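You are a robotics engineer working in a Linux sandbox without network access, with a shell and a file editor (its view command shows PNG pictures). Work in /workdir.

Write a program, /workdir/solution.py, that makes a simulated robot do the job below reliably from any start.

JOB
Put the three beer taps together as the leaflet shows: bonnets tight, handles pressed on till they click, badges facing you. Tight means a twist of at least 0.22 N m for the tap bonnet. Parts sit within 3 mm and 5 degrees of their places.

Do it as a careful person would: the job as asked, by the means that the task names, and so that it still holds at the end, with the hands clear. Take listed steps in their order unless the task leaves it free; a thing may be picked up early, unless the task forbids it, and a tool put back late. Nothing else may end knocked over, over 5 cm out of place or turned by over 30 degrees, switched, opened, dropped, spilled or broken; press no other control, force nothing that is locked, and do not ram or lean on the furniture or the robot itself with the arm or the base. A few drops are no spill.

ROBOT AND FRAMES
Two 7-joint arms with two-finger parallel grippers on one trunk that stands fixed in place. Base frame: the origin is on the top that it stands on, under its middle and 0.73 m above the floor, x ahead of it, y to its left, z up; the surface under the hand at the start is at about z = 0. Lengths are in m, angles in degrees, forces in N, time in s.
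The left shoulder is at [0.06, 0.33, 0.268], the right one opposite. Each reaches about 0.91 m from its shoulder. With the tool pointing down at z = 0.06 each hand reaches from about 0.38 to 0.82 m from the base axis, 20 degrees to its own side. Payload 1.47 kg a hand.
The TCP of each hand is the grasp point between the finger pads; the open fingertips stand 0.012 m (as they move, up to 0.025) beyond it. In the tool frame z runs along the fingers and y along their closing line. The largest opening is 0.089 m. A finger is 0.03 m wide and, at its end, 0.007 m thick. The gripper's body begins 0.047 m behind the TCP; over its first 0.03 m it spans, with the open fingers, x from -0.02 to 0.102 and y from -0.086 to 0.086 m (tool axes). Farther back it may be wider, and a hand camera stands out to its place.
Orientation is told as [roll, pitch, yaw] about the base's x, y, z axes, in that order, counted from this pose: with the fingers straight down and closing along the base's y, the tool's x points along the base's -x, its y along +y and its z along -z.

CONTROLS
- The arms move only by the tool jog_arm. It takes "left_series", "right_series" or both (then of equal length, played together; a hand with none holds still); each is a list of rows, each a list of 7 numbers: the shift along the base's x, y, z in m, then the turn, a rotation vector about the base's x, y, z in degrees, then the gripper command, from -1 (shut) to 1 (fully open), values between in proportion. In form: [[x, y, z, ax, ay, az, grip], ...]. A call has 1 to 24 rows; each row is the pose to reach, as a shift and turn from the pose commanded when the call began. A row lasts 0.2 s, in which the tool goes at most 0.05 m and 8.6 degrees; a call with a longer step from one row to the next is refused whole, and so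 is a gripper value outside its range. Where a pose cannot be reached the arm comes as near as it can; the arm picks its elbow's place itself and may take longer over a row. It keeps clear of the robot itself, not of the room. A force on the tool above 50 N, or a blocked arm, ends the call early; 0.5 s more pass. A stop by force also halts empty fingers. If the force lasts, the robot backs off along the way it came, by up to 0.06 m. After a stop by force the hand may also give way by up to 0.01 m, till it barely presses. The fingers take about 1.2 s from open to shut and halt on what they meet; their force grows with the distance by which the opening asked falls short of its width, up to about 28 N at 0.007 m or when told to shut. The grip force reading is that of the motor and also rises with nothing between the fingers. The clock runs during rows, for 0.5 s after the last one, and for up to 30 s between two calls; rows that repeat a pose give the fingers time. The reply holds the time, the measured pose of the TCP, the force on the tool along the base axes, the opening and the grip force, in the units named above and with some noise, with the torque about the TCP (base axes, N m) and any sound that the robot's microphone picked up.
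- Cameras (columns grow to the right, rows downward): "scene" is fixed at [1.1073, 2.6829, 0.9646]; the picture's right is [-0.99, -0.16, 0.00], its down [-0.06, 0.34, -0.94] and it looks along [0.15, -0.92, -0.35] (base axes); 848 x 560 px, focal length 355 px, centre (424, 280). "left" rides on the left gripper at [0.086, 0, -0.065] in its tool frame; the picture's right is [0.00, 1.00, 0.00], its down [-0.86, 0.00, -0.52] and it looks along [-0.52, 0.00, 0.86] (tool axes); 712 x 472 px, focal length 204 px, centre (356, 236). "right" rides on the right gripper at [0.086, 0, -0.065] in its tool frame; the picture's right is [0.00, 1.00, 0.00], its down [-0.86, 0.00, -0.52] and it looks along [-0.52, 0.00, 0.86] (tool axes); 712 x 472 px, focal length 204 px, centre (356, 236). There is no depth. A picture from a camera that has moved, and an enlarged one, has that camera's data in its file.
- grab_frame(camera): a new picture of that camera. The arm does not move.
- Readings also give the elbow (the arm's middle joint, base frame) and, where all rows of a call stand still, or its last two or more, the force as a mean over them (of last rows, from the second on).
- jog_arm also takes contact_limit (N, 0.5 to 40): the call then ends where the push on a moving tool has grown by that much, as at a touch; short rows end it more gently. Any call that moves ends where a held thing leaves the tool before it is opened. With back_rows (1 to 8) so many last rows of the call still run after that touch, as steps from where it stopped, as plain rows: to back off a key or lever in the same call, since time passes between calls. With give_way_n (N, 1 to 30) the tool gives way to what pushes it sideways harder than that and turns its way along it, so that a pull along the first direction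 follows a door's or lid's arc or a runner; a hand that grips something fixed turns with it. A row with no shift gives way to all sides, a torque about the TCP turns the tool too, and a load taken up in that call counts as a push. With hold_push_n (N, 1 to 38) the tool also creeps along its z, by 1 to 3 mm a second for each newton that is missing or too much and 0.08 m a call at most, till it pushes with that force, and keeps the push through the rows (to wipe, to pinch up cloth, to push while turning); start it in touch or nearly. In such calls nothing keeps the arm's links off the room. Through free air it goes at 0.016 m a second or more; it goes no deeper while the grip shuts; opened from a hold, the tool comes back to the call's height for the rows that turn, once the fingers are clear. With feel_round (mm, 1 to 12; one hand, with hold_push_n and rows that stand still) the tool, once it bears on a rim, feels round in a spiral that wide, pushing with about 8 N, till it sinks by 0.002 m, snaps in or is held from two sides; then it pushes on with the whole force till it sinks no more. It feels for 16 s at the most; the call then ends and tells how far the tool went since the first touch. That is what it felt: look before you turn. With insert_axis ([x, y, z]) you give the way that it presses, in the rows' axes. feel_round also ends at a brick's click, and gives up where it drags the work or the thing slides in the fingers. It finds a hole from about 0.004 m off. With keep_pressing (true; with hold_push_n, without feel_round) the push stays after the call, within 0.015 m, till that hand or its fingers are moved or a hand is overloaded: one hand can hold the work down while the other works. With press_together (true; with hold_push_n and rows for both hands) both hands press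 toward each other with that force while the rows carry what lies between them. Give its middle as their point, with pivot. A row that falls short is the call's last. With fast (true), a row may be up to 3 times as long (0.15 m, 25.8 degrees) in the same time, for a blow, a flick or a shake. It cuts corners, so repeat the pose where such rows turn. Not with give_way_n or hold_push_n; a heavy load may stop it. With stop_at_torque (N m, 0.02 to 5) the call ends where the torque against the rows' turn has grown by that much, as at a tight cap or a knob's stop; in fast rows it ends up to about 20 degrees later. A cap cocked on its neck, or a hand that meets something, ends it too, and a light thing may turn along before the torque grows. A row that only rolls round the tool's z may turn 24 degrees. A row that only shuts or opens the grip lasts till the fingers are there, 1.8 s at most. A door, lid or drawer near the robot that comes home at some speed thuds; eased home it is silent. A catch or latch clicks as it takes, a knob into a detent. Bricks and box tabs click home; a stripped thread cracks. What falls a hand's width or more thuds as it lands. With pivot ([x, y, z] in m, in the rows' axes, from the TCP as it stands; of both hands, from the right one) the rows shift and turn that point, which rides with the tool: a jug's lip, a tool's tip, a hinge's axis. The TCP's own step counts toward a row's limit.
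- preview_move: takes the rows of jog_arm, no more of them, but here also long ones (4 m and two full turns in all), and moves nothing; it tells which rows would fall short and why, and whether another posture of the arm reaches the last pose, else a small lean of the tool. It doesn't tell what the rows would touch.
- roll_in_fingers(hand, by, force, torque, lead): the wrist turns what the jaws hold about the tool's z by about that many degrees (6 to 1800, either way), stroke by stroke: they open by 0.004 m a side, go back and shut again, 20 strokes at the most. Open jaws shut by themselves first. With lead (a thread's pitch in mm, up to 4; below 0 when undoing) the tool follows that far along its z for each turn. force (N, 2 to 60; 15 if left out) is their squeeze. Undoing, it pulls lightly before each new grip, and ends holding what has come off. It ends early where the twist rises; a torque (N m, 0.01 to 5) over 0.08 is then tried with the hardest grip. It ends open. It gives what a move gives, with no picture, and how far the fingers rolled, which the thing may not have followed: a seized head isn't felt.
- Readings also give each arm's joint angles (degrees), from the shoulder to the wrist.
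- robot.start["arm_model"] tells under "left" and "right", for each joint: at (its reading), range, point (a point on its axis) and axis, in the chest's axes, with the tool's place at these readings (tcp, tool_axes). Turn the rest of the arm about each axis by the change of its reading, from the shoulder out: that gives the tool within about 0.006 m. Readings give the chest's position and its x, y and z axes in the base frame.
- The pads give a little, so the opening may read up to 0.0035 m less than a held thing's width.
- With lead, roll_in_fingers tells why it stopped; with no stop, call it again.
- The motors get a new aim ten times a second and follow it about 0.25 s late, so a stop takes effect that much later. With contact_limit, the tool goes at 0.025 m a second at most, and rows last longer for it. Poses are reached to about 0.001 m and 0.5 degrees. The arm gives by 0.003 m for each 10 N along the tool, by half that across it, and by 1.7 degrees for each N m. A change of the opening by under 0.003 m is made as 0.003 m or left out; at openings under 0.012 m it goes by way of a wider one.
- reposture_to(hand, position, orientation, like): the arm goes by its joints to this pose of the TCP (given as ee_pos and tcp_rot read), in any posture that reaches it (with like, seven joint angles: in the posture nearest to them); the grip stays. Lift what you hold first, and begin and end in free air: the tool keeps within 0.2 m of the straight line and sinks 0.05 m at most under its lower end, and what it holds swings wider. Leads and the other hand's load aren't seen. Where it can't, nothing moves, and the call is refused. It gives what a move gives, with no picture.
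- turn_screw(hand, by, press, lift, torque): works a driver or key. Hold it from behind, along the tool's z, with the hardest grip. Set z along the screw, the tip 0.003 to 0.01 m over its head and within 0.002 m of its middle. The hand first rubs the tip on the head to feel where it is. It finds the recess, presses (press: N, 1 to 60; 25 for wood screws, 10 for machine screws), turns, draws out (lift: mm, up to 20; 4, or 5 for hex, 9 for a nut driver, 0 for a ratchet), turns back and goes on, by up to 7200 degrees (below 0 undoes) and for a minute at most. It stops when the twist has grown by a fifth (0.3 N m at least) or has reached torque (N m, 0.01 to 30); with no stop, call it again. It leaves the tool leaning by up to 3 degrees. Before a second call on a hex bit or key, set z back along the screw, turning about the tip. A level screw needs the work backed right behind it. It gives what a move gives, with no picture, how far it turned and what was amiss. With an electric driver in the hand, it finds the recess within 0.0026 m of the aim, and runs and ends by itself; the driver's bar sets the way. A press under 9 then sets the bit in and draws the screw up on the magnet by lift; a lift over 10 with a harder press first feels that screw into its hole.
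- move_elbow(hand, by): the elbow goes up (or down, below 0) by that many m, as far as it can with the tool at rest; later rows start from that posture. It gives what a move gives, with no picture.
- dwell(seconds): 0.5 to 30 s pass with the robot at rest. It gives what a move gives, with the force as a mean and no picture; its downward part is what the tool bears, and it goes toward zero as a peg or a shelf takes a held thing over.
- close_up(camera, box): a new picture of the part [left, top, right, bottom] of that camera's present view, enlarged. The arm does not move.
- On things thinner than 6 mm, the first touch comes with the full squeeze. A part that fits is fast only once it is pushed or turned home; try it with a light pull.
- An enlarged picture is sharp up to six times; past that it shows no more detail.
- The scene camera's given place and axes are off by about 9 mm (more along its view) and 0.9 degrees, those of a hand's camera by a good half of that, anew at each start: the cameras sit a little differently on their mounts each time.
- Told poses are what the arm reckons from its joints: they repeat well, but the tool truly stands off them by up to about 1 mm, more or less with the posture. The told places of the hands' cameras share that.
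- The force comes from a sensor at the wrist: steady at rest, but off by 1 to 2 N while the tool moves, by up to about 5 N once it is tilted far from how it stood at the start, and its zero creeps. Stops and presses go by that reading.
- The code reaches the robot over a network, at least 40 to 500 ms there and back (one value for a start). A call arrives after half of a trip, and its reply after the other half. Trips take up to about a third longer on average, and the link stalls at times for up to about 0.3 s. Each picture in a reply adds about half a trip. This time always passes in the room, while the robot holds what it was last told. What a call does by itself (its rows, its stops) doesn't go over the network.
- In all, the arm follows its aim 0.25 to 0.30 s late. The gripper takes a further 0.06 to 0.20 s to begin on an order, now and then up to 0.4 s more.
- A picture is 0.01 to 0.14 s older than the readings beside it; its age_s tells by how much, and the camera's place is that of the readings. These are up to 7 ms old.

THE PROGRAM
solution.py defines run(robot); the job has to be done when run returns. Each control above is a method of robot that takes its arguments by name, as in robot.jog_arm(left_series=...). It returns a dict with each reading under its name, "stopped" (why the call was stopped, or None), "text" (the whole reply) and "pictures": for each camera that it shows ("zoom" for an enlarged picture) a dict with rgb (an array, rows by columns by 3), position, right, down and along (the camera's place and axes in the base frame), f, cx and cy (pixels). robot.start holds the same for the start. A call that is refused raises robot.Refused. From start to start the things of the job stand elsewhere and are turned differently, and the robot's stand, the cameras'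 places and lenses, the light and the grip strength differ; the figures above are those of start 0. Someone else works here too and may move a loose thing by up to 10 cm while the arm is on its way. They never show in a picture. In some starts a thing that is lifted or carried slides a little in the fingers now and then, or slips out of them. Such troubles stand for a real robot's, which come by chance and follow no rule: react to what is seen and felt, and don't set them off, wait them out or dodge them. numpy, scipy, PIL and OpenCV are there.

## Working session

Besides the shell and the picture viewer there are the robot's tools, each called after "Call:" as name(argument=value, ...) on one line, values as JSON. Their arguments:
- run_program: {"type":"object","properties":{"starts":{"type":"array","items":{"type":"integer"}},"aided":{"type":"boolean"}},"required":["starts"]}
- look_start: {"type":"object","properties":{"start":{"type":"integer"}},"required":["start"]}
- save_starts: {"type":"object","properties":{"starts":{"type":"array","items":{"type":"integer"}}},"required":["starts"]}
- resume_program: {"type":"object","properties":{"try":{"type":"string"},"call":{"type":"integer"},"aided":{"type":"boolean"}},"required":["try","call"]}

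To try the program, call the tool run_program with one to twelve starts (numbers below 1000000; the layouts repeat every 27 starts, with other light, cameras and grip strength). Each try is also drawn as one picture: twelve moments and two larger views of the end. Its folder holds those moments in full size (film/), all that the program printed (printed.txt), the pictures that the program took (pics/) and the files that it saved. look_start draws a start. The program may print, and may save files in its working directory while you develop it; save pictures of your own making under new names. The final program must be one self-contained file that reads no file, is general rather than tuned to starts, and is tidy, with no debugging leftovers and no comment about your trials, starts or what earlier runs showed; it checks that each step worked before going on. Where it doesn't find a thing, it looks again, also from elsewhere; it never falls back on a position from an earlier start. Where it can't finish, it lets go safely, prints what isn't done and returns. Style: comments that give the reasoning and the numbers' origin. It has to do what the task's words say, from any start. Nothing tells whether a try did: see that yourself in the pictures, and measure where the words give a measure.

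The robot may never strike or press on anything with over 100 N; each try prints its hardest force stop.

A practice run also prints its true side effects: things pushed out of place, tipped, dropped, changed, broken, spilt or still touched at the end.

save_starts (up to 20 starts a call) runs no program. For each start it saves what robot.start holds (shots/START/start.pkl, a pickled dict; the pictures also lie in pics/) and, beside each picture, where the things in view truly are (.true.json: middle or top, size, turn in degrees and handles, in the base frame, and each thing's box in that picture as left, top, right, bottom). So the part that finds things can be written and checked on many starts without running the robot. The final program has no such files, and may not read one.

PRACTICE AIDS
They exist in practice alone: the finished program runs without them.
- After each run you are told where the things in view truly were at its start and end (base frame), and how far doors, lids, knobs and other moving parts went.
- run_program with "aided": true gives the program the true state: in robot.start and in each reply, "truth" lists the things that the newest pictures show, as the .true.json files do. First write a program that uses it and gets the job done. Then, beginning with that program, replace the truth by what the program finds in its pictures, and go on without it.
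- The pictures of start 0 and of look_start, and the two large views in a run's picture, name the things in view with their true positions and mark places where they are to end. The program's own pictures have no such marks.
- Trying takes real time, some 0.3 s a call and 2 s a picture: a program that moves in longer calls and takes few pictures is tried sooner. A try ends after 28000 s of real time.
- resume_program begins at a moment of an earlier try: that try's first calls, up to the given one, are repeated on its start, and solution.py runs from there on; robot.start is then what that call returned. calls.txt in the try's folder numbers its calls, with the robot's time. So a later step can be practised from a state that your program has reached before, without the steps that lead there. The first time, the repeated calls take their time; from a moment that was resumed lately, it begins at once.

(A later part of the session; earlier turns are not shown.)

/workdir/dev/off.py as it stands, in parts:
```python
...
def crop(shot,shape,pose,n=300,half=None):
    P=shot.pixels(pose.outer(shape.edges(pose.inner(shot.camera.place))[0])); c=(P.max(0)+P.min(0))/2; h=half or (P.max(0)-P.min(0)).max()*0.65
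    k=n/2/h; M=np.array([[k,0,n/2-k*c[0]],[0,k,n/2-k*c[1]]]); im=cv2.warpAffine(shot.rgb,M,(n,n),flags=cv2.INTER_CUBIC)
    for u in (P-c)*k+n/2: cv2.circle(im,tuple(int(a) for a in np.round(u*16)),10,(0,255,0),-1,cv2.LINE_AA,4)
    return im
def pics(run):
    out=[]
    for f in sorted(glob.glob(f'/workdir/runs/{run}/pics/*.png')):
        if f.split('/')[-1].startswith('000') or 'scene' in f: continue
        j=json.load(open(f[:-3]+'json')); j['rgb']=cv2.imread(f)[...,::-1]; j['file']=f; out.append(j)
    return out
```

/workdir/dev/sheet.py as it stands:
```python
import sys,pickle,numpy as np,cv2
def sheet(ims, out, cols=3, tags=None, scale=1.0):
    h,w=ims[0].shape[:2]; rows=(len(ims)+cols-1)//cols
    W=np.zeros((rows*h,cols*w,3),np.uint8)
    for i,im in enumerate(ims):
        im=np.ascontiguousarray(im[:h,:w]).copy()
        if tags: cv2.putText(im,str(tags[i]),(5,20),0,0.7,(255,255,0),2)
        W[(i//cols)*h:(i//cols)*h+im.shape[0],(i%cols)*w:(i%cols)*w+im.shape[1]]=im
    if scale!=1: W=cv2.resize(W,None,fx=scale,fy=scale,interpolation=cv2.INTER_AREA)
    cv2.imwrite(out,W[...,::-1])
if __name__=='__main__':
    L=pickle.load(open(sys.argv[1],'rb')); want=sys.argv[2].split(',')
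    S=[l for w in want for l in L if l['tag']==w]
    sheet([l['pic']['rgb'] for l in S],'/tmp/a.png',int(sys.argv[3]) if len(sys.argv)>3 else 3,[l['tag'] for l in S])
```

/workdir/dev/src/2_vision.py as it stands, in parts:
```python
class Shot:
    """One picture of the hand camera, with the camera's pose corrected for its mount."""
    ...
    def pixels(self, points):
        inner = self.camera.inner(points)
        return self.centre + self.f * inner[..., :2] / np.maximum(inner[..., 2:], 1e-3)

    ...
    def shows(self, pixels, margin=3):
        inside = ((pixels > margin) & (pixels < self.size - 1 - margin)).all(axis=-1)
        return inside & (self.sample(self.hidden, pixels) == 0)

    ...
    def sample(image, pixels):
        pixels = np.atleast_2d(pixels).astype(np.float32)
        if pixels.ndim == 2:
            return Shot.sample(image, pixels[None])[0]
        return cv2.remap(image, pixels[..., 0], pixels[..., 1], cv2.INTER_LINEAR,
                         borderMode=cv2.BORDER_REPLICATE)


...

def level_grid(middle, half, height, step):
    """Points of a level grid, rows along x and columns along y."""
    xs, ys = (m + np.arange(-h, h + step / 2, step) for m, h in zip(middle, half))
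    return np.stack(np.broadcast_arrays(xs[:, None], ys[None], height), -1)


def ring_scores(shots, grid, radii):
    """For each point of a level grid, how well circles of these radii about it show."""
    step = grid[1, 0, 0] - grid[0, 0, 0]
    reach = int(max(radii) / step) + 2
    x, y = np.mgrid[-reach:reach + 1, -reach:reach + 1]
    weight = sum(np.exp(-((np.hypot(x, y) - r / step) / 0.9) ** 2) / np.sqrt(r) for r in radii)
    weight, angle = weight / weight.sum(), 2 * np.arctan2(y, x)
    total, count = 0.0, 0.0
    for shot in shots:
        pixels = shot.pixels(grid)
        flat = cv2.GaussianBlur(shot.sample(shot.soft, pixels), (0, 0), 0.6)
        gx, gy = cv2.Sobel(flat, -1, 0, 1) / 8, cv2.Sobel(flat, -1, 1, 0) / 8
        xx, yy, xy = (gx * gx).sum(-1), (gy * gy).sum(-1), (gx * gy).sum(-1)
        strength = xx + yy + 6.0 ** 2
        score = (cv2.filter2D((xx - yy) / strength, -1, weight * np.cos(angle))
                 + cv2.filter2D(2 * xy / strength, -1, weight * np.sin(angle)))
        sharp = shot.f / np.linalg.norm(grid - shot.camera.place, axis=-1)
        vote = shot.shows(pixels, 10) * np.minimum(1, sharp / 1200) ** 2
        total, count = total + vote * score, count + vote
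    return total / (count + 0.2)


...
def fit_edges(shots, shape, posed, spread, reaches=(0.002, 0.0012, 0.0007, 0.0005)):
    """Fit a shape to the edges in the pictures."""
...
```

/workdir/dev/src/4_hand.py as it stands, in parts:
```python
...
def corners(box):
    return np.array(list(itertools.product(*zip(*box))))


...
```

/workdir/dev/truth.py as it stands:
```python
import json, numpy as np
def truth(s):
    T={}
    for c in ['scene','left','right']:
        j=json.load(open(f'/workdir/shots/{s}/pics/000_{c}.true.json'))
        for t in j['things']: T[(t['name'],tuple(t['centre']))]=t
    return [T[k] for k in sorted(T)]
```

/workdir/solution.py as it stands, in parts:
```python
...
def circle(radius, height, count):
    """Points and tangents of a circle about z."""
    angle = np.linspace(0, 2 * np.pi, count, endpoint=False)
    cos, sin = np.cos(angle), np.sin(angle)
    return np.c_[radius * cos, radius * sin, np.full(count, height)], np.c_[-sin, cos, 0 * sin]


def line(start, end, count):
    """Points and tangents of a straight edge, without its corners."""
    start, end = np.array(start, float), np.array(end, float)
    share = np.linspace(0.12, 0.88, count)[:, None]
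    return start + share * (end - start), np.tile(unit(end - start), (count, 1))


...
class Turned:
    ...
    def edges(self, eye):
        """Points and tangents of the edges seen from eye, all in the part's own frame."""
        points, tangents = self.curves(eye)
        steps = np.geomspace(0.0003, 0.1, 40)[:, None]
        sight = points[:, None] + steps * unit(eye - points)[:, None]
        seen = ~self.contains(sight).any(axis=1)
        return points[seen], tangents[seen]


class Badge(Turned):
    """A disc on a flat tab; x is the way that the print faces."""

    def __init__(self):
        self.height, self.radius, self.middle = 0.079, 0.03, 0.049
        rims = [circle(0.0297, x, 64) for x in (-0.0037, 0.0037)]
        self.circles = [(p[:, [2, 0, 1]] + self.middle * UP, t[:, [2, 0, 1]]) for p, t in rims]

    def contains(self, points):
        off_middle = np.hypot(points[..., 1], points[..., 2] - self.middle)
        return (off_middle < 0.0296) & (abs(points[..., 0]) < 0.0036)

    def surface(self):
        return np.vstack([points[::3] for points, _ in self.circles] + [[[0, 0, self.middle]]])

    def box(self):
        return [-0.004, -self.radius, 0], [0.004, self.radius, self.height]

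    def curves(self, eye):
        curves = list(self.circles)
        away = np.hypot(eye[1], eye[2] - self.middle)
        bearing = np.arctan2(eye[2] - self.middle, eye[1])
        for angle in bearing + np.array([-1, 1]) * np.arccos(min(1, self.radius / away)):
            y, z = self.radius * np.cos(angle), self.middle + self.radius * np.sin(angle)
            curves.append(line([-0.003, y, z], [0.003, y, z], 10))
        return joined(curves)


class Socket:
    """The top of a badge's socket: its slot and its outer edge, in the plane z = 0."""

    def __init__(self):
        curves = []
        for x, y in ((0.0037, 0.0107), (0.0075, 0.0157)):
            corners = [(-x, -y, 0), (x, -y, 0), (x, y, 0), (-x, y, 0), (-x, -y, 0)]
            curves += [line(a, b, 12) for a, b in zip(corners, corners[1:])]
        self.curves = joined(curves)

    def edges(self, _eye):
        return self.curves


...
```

View /tmp/a.png

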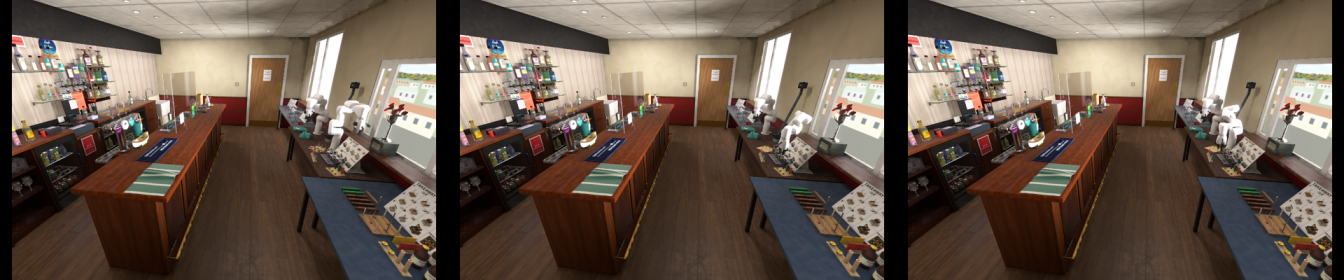

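```bash
cd /workdir; cp -r dev/src dev/src_old; cat > dev/src/0_head.py <<'E'
"""Put the three beer taps together with the left arm, as the leaflet shows.

The hand camera is first calibrated on the scene itself. The font, the loose parts and the
leaflet's colours are then found in its pictures, and the parts go on in the leaflet's order:
pistons, seals, bonnets, collars, handles, badges. Each part is measured from close by before it
is taken, is guided home by force, and is looked at again once the fingers are off it. A part that
has gone from its place or out of the fingers is searched for and, if need be, stood up again.

Lengths are in m, angles in degrees and forces in N. Sizes of the parts and of the font were
measured on them in enlarged pictures; those of the robot come from its description and its
arm_model.
"""
import collections
import functools
import itertools

import cv2
import numpy as np
from scipy.optimize import least_squares
from scipy.spatial.transform import Rotation


# ------------------------------------------------------------------------------------------------
# Geometry
# ------------------------------------------------------------------------------------------------

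UP = np.array([0.0, 0.0, 1.0])


def turn(vector):
    """Rotation matrix of a rotation vector in degrees."""
    return Rotation.from_rotvec(np.asarray(vector, float), degrees=True).as_matrix()


def turn_between(start, end):
    """Rotation vector in degrees that takes the axes start to the axes end."""
    return Rotation.from_matrix(end @ start.T).as_rotvec(degrees=True)


def unit(v):
    return v / np.maximum(np.linalg.norm(v, axis=-1, keepdims=True), 1e-12)


def norm(v):
    return float(np.linalg.norm(v))


def heading(v):
    """The angle of a vector about the vertical, from the base's x."""
    return float(np.degrees(np.arctan2(v[1], v[0])))


def wrapped(angle, near=0.0):
    """The same angle, within half a turn of another."""
    return (angle - near + 180) % 360 - 180 + near


class Pose:
    """A place and three axes (the columns of a matrix)."""

    def __init__(self, place, axes=np.eye(3)):
        self.place = np.array(place, float)
        self.axes = np.array(axes, float)

    def outer(self, points):
        """Points of this frame, told in the frame around it."""
        return np.asarray(points, float) @ self.axes.T + self.place

    def inner(self, points):
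        """Points of the frame around it, told in this frame."""
        return (np.asarray(points, float) - self.place) @ self.axes

    def __matmul__(self, other):
        return Pose(self.outer(other.place), self.axes @ other.axes)

    def inverse(self):
        return Pose(self.inner(np.zeros(3)), self.axes.T)

    def shifted(self, shift):
        return Pose(self.place + shift, self.axes)

    def tilt(self):
        """The angle of the z axis from the vertical."""
        return float(np.degrees(np.arccos(np.clip(self.axes[2, 2], -1, 1))))


def level_grid(middle, half, height, step):
    """Points of a level grid, rows along x and columns along y."""
    xs, ys = (m + np.arange(-h, h + step / 2, step) for m, h in zip(middle, half))
    return np.stack(np.broadcast_arrays(xs[:, None], ys[None], height), -1)
E
cat > dev/src/1_shapes.py <<'E'


def circle(radius, height, count):
    """Points and tangents of a circle about z."""
    angle = np.linspace(0, 2 * np.pi, count, endpoint=False)
    cos, sin = np.cos(angle), np.sin(angle)
    return np.c_[radius * cos, radius * sin, np.full(count, height)], np.c_[-sin, cos, 0 * sin]


def line(start, end, count):
    """Points and tangents of a straight edge, without its corners."""
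    start, end = np.array(start, float), np.array(end, float)
    share = np.linspace(0.12, 0.88, count)[:, None]
    return start + share * (end - start), np.tile(unit(end - start), (count, 1))


def joined(curves):
    return np.vstack([c[0] for c in curves]), np.vstack([c[1] for c in curves])


# ------------------------------------------------------------------------------------------------
# The things of the job. A part's frame has its origin under its foot and z along its axis.
# ------------------------------------------------------------------------------------------------

class Turned:
    """A turned part, given by its outline as (radius, height) and by what shows as edges.

    circles are crisp from all round, brims are rounded and show only against the background,
    under lists circles seen only from below, sides the heights between which the flank shows,
    and bore the radius and depth of a hollow in the foot.
    """

    def __init__(self, outline, circles, brims=(), under=(), sides=(), bore=(0, 0)):
        self.radii, self.heights = np.array(outline, float).T
        self.height, self.radius = self.heights[-1], self.radii.max()
        self.circles, self.brims, self.under = (
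            [circle(r, z, int(24 + 2400 * r)) for r, z in group]
            for group in (circles, brims, under))
        self.sides, self.bore = sides, bore

    def contains(self, points):
        radius, z = np.hypot(points[..., 0], points[..., 1]), points[..., 2]
        solid = radius < np.interp(z, self.heights, self.radii, left=0, right=0) - 1e-5
        return solid & ((radius > self.bore[0]) | (z > self.bore[1]))

    def surface(self):
        """Points on the skin, closer together than a finger is wide, for keeping clear of it."""
        heights = np.linspace(0, self.height, int(2 + self.height / 0.012))
        radii = np.interp(heights, self.heights, self.radii)
        return np.vstack([circle(r, z, 12)[0] for r, z in zip(radii, heights)])

    def box(self):
        return [-self.radius, -self.radius, 0], [self.radius, self.radius, self.height]

    def curves(self, eye):
        curves = self.circles + self.under * bool(eye[2] < 0)
        for points, tangents in self.brims:
            far = ((eye - points)[:, :2] * points[:, :2]).sum(axis=1) < 0
            outline = far == (eye[2] > points[0, 2])
            curves.append((points[outline], tangents[outline]))
        away, bearing = np.hypot(eye[0], eye[1]), np.arctan2(eye[1], eye[0])
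        for low, high in self.sides:
            # A cone's outline lies where its tangent plane passes through the eye.
            r0, r1 = np.interp([low, high], self.heights, self.radii)
            reach = r0 + (r1 - r0) / (high - low) * (eye[2] - low)
            if abs(reach) < away:
                for angle in bearing + np.array([-1, 1]) * np.arccos(reach / away):
                    out = np.array([np.cos(angle), np.sin(angle), 0])
                    curves.append(line(r0 * out + low * UP, r1 * out + high * UP,
                                       int(4 + 500 * (high - low))))
        return joined(curves)

    def edges(self, eye):
        """Points and tangents of the edges seen from eye, all in the part's own frame."""
        points, tangents = self.curves(eye)
        steps = np.geomspace(0.0003, 0.1, 40)[:, None]
        sight = points[:, None] + steps * unit(eye - points)[:, None]
        seen = ~self.contains(sight).any(axis=1)
        return points[seen], tangents[seen]


class Badge(Turned):
    """A disc on a flat tab; x is the way that the print faces."""

    def __init__(self):
        self.height, self.radius, self.middle = 0.079, 0.03, 0.049
        rims = [circle(0.0297, x, 64) for x in (-0.0037, 0.0037)]
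        self.circles = [(p[:, [2, 0, 1]] + self.middle * UP, t[:, [2, 0, 1]]) for p, t in rims]

    def contains(self, points):
        off_middle = np.hypot(points[..., 1], points[..., 2] - self.middle)
        return (off_middle < 0.0296) & (abs(points[..., 0]) < 0.0036)

    def surface(self):
        return np.vstack([points[::3] for points, _ in self.circles]
                         + [[[0, 0, self.middle], [0, -0.01, 0], [0, 0.01, 0]]])

    def box(self):
        return [-0.004, -self.radius, 0], [0.004, self.radius, self.height]

    def curves(self, eye):
        curves = list(self.circles)
        away = np.hypot(eye[1], eye[2] - self.middle)
        bearing = np.arctan2(eye[2] - self.middle, eye[1])
        for angle in bearing + np.array([-1, 1]) * np.arccos(min(1, self.radius / away)):
            y, z = self.radius * np.cos(angle), self.middle + self.radius * np.sin(angle)
            curves.append(line([-0.003, y, z], [0.003, y, z], 10))
        return joined(curves)


class Socket:
    """The top of a badge's socket: its slot and its outer edge, in the plane z = 0."""

    def __init__(self):
        curves = []
        for x, y in ((0.0037, 0.0107), (0.0075, 0.0157)):
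            ends = [(-x, -y, 0), (x, -y, 0), (x, y, 0), (-x, y, 0), (-x, -y, 0)]
            curves += [line(a, b, 12) for a, b in zip(ends, ends[1:])]
        self.curves = joined(curves)

    def edges(self, _eye):
        return self.curves


SHAPES = {
    'piston': Turned([(0.008, 0), (0.008, 0.0294), (0.0045, 0.03), (0.0045, 0.075),
                      (0.0033, 0.077)],
                     circles=[(0.008, 0.0083), (0.008, 0.0199), (0.008, 0.0223), (0.0033, 0.077)],
                     brims=[(0.0081, 0.0294)], under=[(0.0074, 0)],
                     sides=[(0.01, 0.0294), (0.034, 0.075)]),
    'seal': Turned([(0.0109, 0), (0.0109, 0.0085), (0.0104, 0.009)],
                   circles=[(0.011, 0.0004), (0.005, 0.009)], brims=[(0.0109, 0.0085)],
                   under=[(0.005, 0)], sides=[(0, 0.0085)]),
    # The bonnet's flank mirrors what is round it, so only its end faces give edges.
    'bonnet': Turned([(0.0174, 0), (0.0174, 0.0204), (0.0168, 0.021)],
                     circles=[(0.0174, 0.0204), (0.0053, 0.021)],
                     under=[(0.0174, 0), (0.0148, 0), (0.0053, 0.018)], bore=(0.0149, 0.0181)),
    'collar': Turned([(0.01, 0), (0.01, 0.0113), (0.0093, 0.012)],
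                     circles=[(0.01, 0.0005), (0.005, 0.012)], brims=[(0.01, 0.0113)],
                     under=[(0.005, 0)], sides=[(0, 0.0113)]),
    'handle': Turned([(0.0087, 0), (0.0089, 0.021), (0.0101, 0.04), (0.0118, 0.06),
                      (0.0125, 0.075), (0.0123, 0.079), (0.009, 0.082)],
                     circles=[(0.0087, 0)], brims=[(0.0123, 0.079)],
                     sides=[(0, 0.021), (0.021, 0.04), (0.04, 0.06), (0.06, 0.075)]),
    'badge': Badge(),
    # Marks to aim at, each with its origin on its top: a piston's stem, a tap's rim, a socket.
    'stem': Turned([(0.0045, -0.022), (0.0045, -0.002), (0.0033, 0)], circles=[(0.0033, 0)],
                   sides=[(-0.012, -0.002)]),
    'rim': Turned([(0.0134, -0.001), (0.0134, 0)], circles=[(0.0134, 0), (0.0084, 0)]),
    'socket': Socket(),
}

# The font's frame has its origin on the counter under the middle tap and x out of its front.
BOARD = 0.008                           # thickness of the boards that the parts stand on
TRAY = 0.016                            # top of the drip tray
RIM = 0.106                             # height of the taps' open rims
PITCH = 0.09                            # from tap to tap
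SOCKET_BACK, SOCKET_TOP = 0.07, 0.117   # a badge's socket: behind its tap, above the counter
STEM_TOP = 0.047                        # a seated piston's end above the rim
COLOURS = ('teal', 'orange', 'purple')


class Part:
    """A part, posed in the base frame or, while it is held, in the tool's."""

    def __init__(self, kind, colour, pose):
        self.kind, self.colour, self.pose = kind, colour, pose
        self.shape = SHAPES[kind]

    def middle(self):
        return self.pose.outer(self.shape.height / 2 * UP)

    def extent(self):
        """Half the size of a picture, round the middle, that takes in the part."""
        return max(0.45 * self.shape.height, self.shape.radius) + 0.012

    def surface(self):
        return self.pose.outer(self.shape.surface())
E
python3 - <<'E'
import re
p='/workdir/dev/src/2_vision.py'; s=open(p).read()
a=s.index('def level_grid'); b=s.index('def ring_scores'); s=s[:a]+s[b:]
open(p,'w').write(s)
E
cat > /tmp/p4.py <<'E'
exec(open('/workdir/dev/off.py').read())
M=Pose(np.array([-1.75, -1.05, -3.09])/1000,turn([0.16, 0.26, 0.27]))
P=pics('027_start7'); S=[Shot(p,M) for p in P[2:6]]
p0=Pose([0.249,0.455,0.021],turn([180,0,0]))
def mk(rb,d,ro=0.0174): return Turned([(0.0174, 0), (0.0174, 0.0204), (0.0168, 0.021)],circles=[(0.0174, 0.0204), (0.0053, 0.021)],under=[(ro, 0), (rb, 0), (0.0053, d)], bore=(rb+1e-4, d+1e-4))
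for rb in (0.0142,0.0146,0.015,0.0154):
  for d in (0.017,0.018,0.019):
    pose,s=fit_edges(S,mk(rb,d),lambda x:Pose(p0.place+x[:3],turn([x[3],x[4],0])@p0.axes),[.003]*3+[5,5]); print(rb,d,pose.place,'%.1f %.2f'%(pose.tilt(),s))
sh=SHAPES['bonnet']; pose,s=fit_edges(S,sh,lambda x:Pose(p0.place+x[:3],turn([x[3],x[4],0])@p0.axes),[.003]*3+[5,5])
sheet([crop(s,sh,pose,400) for s in S],'/tmp/a.png',4)
# tray & base plate heights by plane sweep
T=[Shot(p,M) for p in P[6:9]]
for name,mid,half in (('tray',(0.265,0.6),(0.015,0.05)),('screw',(0.291,0.505),(0.006,0.006)),('peg',(0.277,0.404),(0.005,0.005)),('ring',(0.212,0.407),(0.013,0.013)),('rack',(0.37,0.58),(0.02,0.008))):
  TT=[Shot(p,M) for p in P[6:11]]; out=[]
  for z in np.arange(0,0.03,0.002):
    g=level_grid(mid,half,z,0.0005); C=[t.sample(t.soft,t.pixels(g)) for t in TT if t.shows(t.pixels(g)).all()]
    C=[c-c.mean((0,1)) for c in C]; C=[c/np.linalg.norm(c) for c in C]
    out.append(np.mean([(a*b).sum() for a,b in itertools.combinations(C,2)]) if len(C)>1 else 0)
  print(name,len(C),np.round(out,2))
E
python3 /tmp/p4.py
```

```text
0.0142 0.017 [0.249 0.456 0.021] 178.8 0.45
0.0142 0.018 [0.249 0.456 0.021] 178.2 0.46
0.0142 0.019 [0.249 0.456 0.021] 177.5 0.40
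0.0146 0.017 [0.249 0.456 0.021] 179.3 0.47
0.0146 0.018 [0.249 0.456 0.021] 178.5 0.46
0.0146 0.019 [0.249 0.456 0.022] 177.8 0.41
0.015 0.017 [0.249 0.456 0.021] 179.4 0.46
0.015 0.018 [0.249 0.456 0.022] 179.2 0.47
0.015 0.019 [0.249 0.456 0.021] 178.3 0.42
0.0154 0.017 [0.248 0.455 0.021] 178.6 0.45
0.0154 0.018 [0.248 0.455 0.021] 179.0 0.39
0.0154 0.019 [0.249 0.455 0.021] 178.0 0.38
tray 3 [-0.31 -0.33 -0.24 -0.28 -0.39 -0.33  0.11  0.66  0.83  0.4  -0.15 -0.36 -0.29 -0.24 -0.33]
screw 2 [-0.05 -0.11  0.14  0.48  0.75  0.6   0.51  0.42  0.19 -0.   -0.09 -0.15 -0.21 -0.22 -0.35]
peg 3 [-0.24 -0.24  0.1   0.49  0.75  0.44  0.14  0.08  0.19  0.35  0.42  0.33 -0.11 -0.23 -0.25]
ring 3 [0.26 0.2  0.16 0.19 0.19 0.13 0.07 0.25 0.52 0.41 0.28 0.18 0.23 0.31 0.28]
rack 3 [0.35 0.37 0.38 0.4  0.42 0.45 0.47 0.49 0.52 0.54 0.55 0.52 0.47 0.44 0.41]
```

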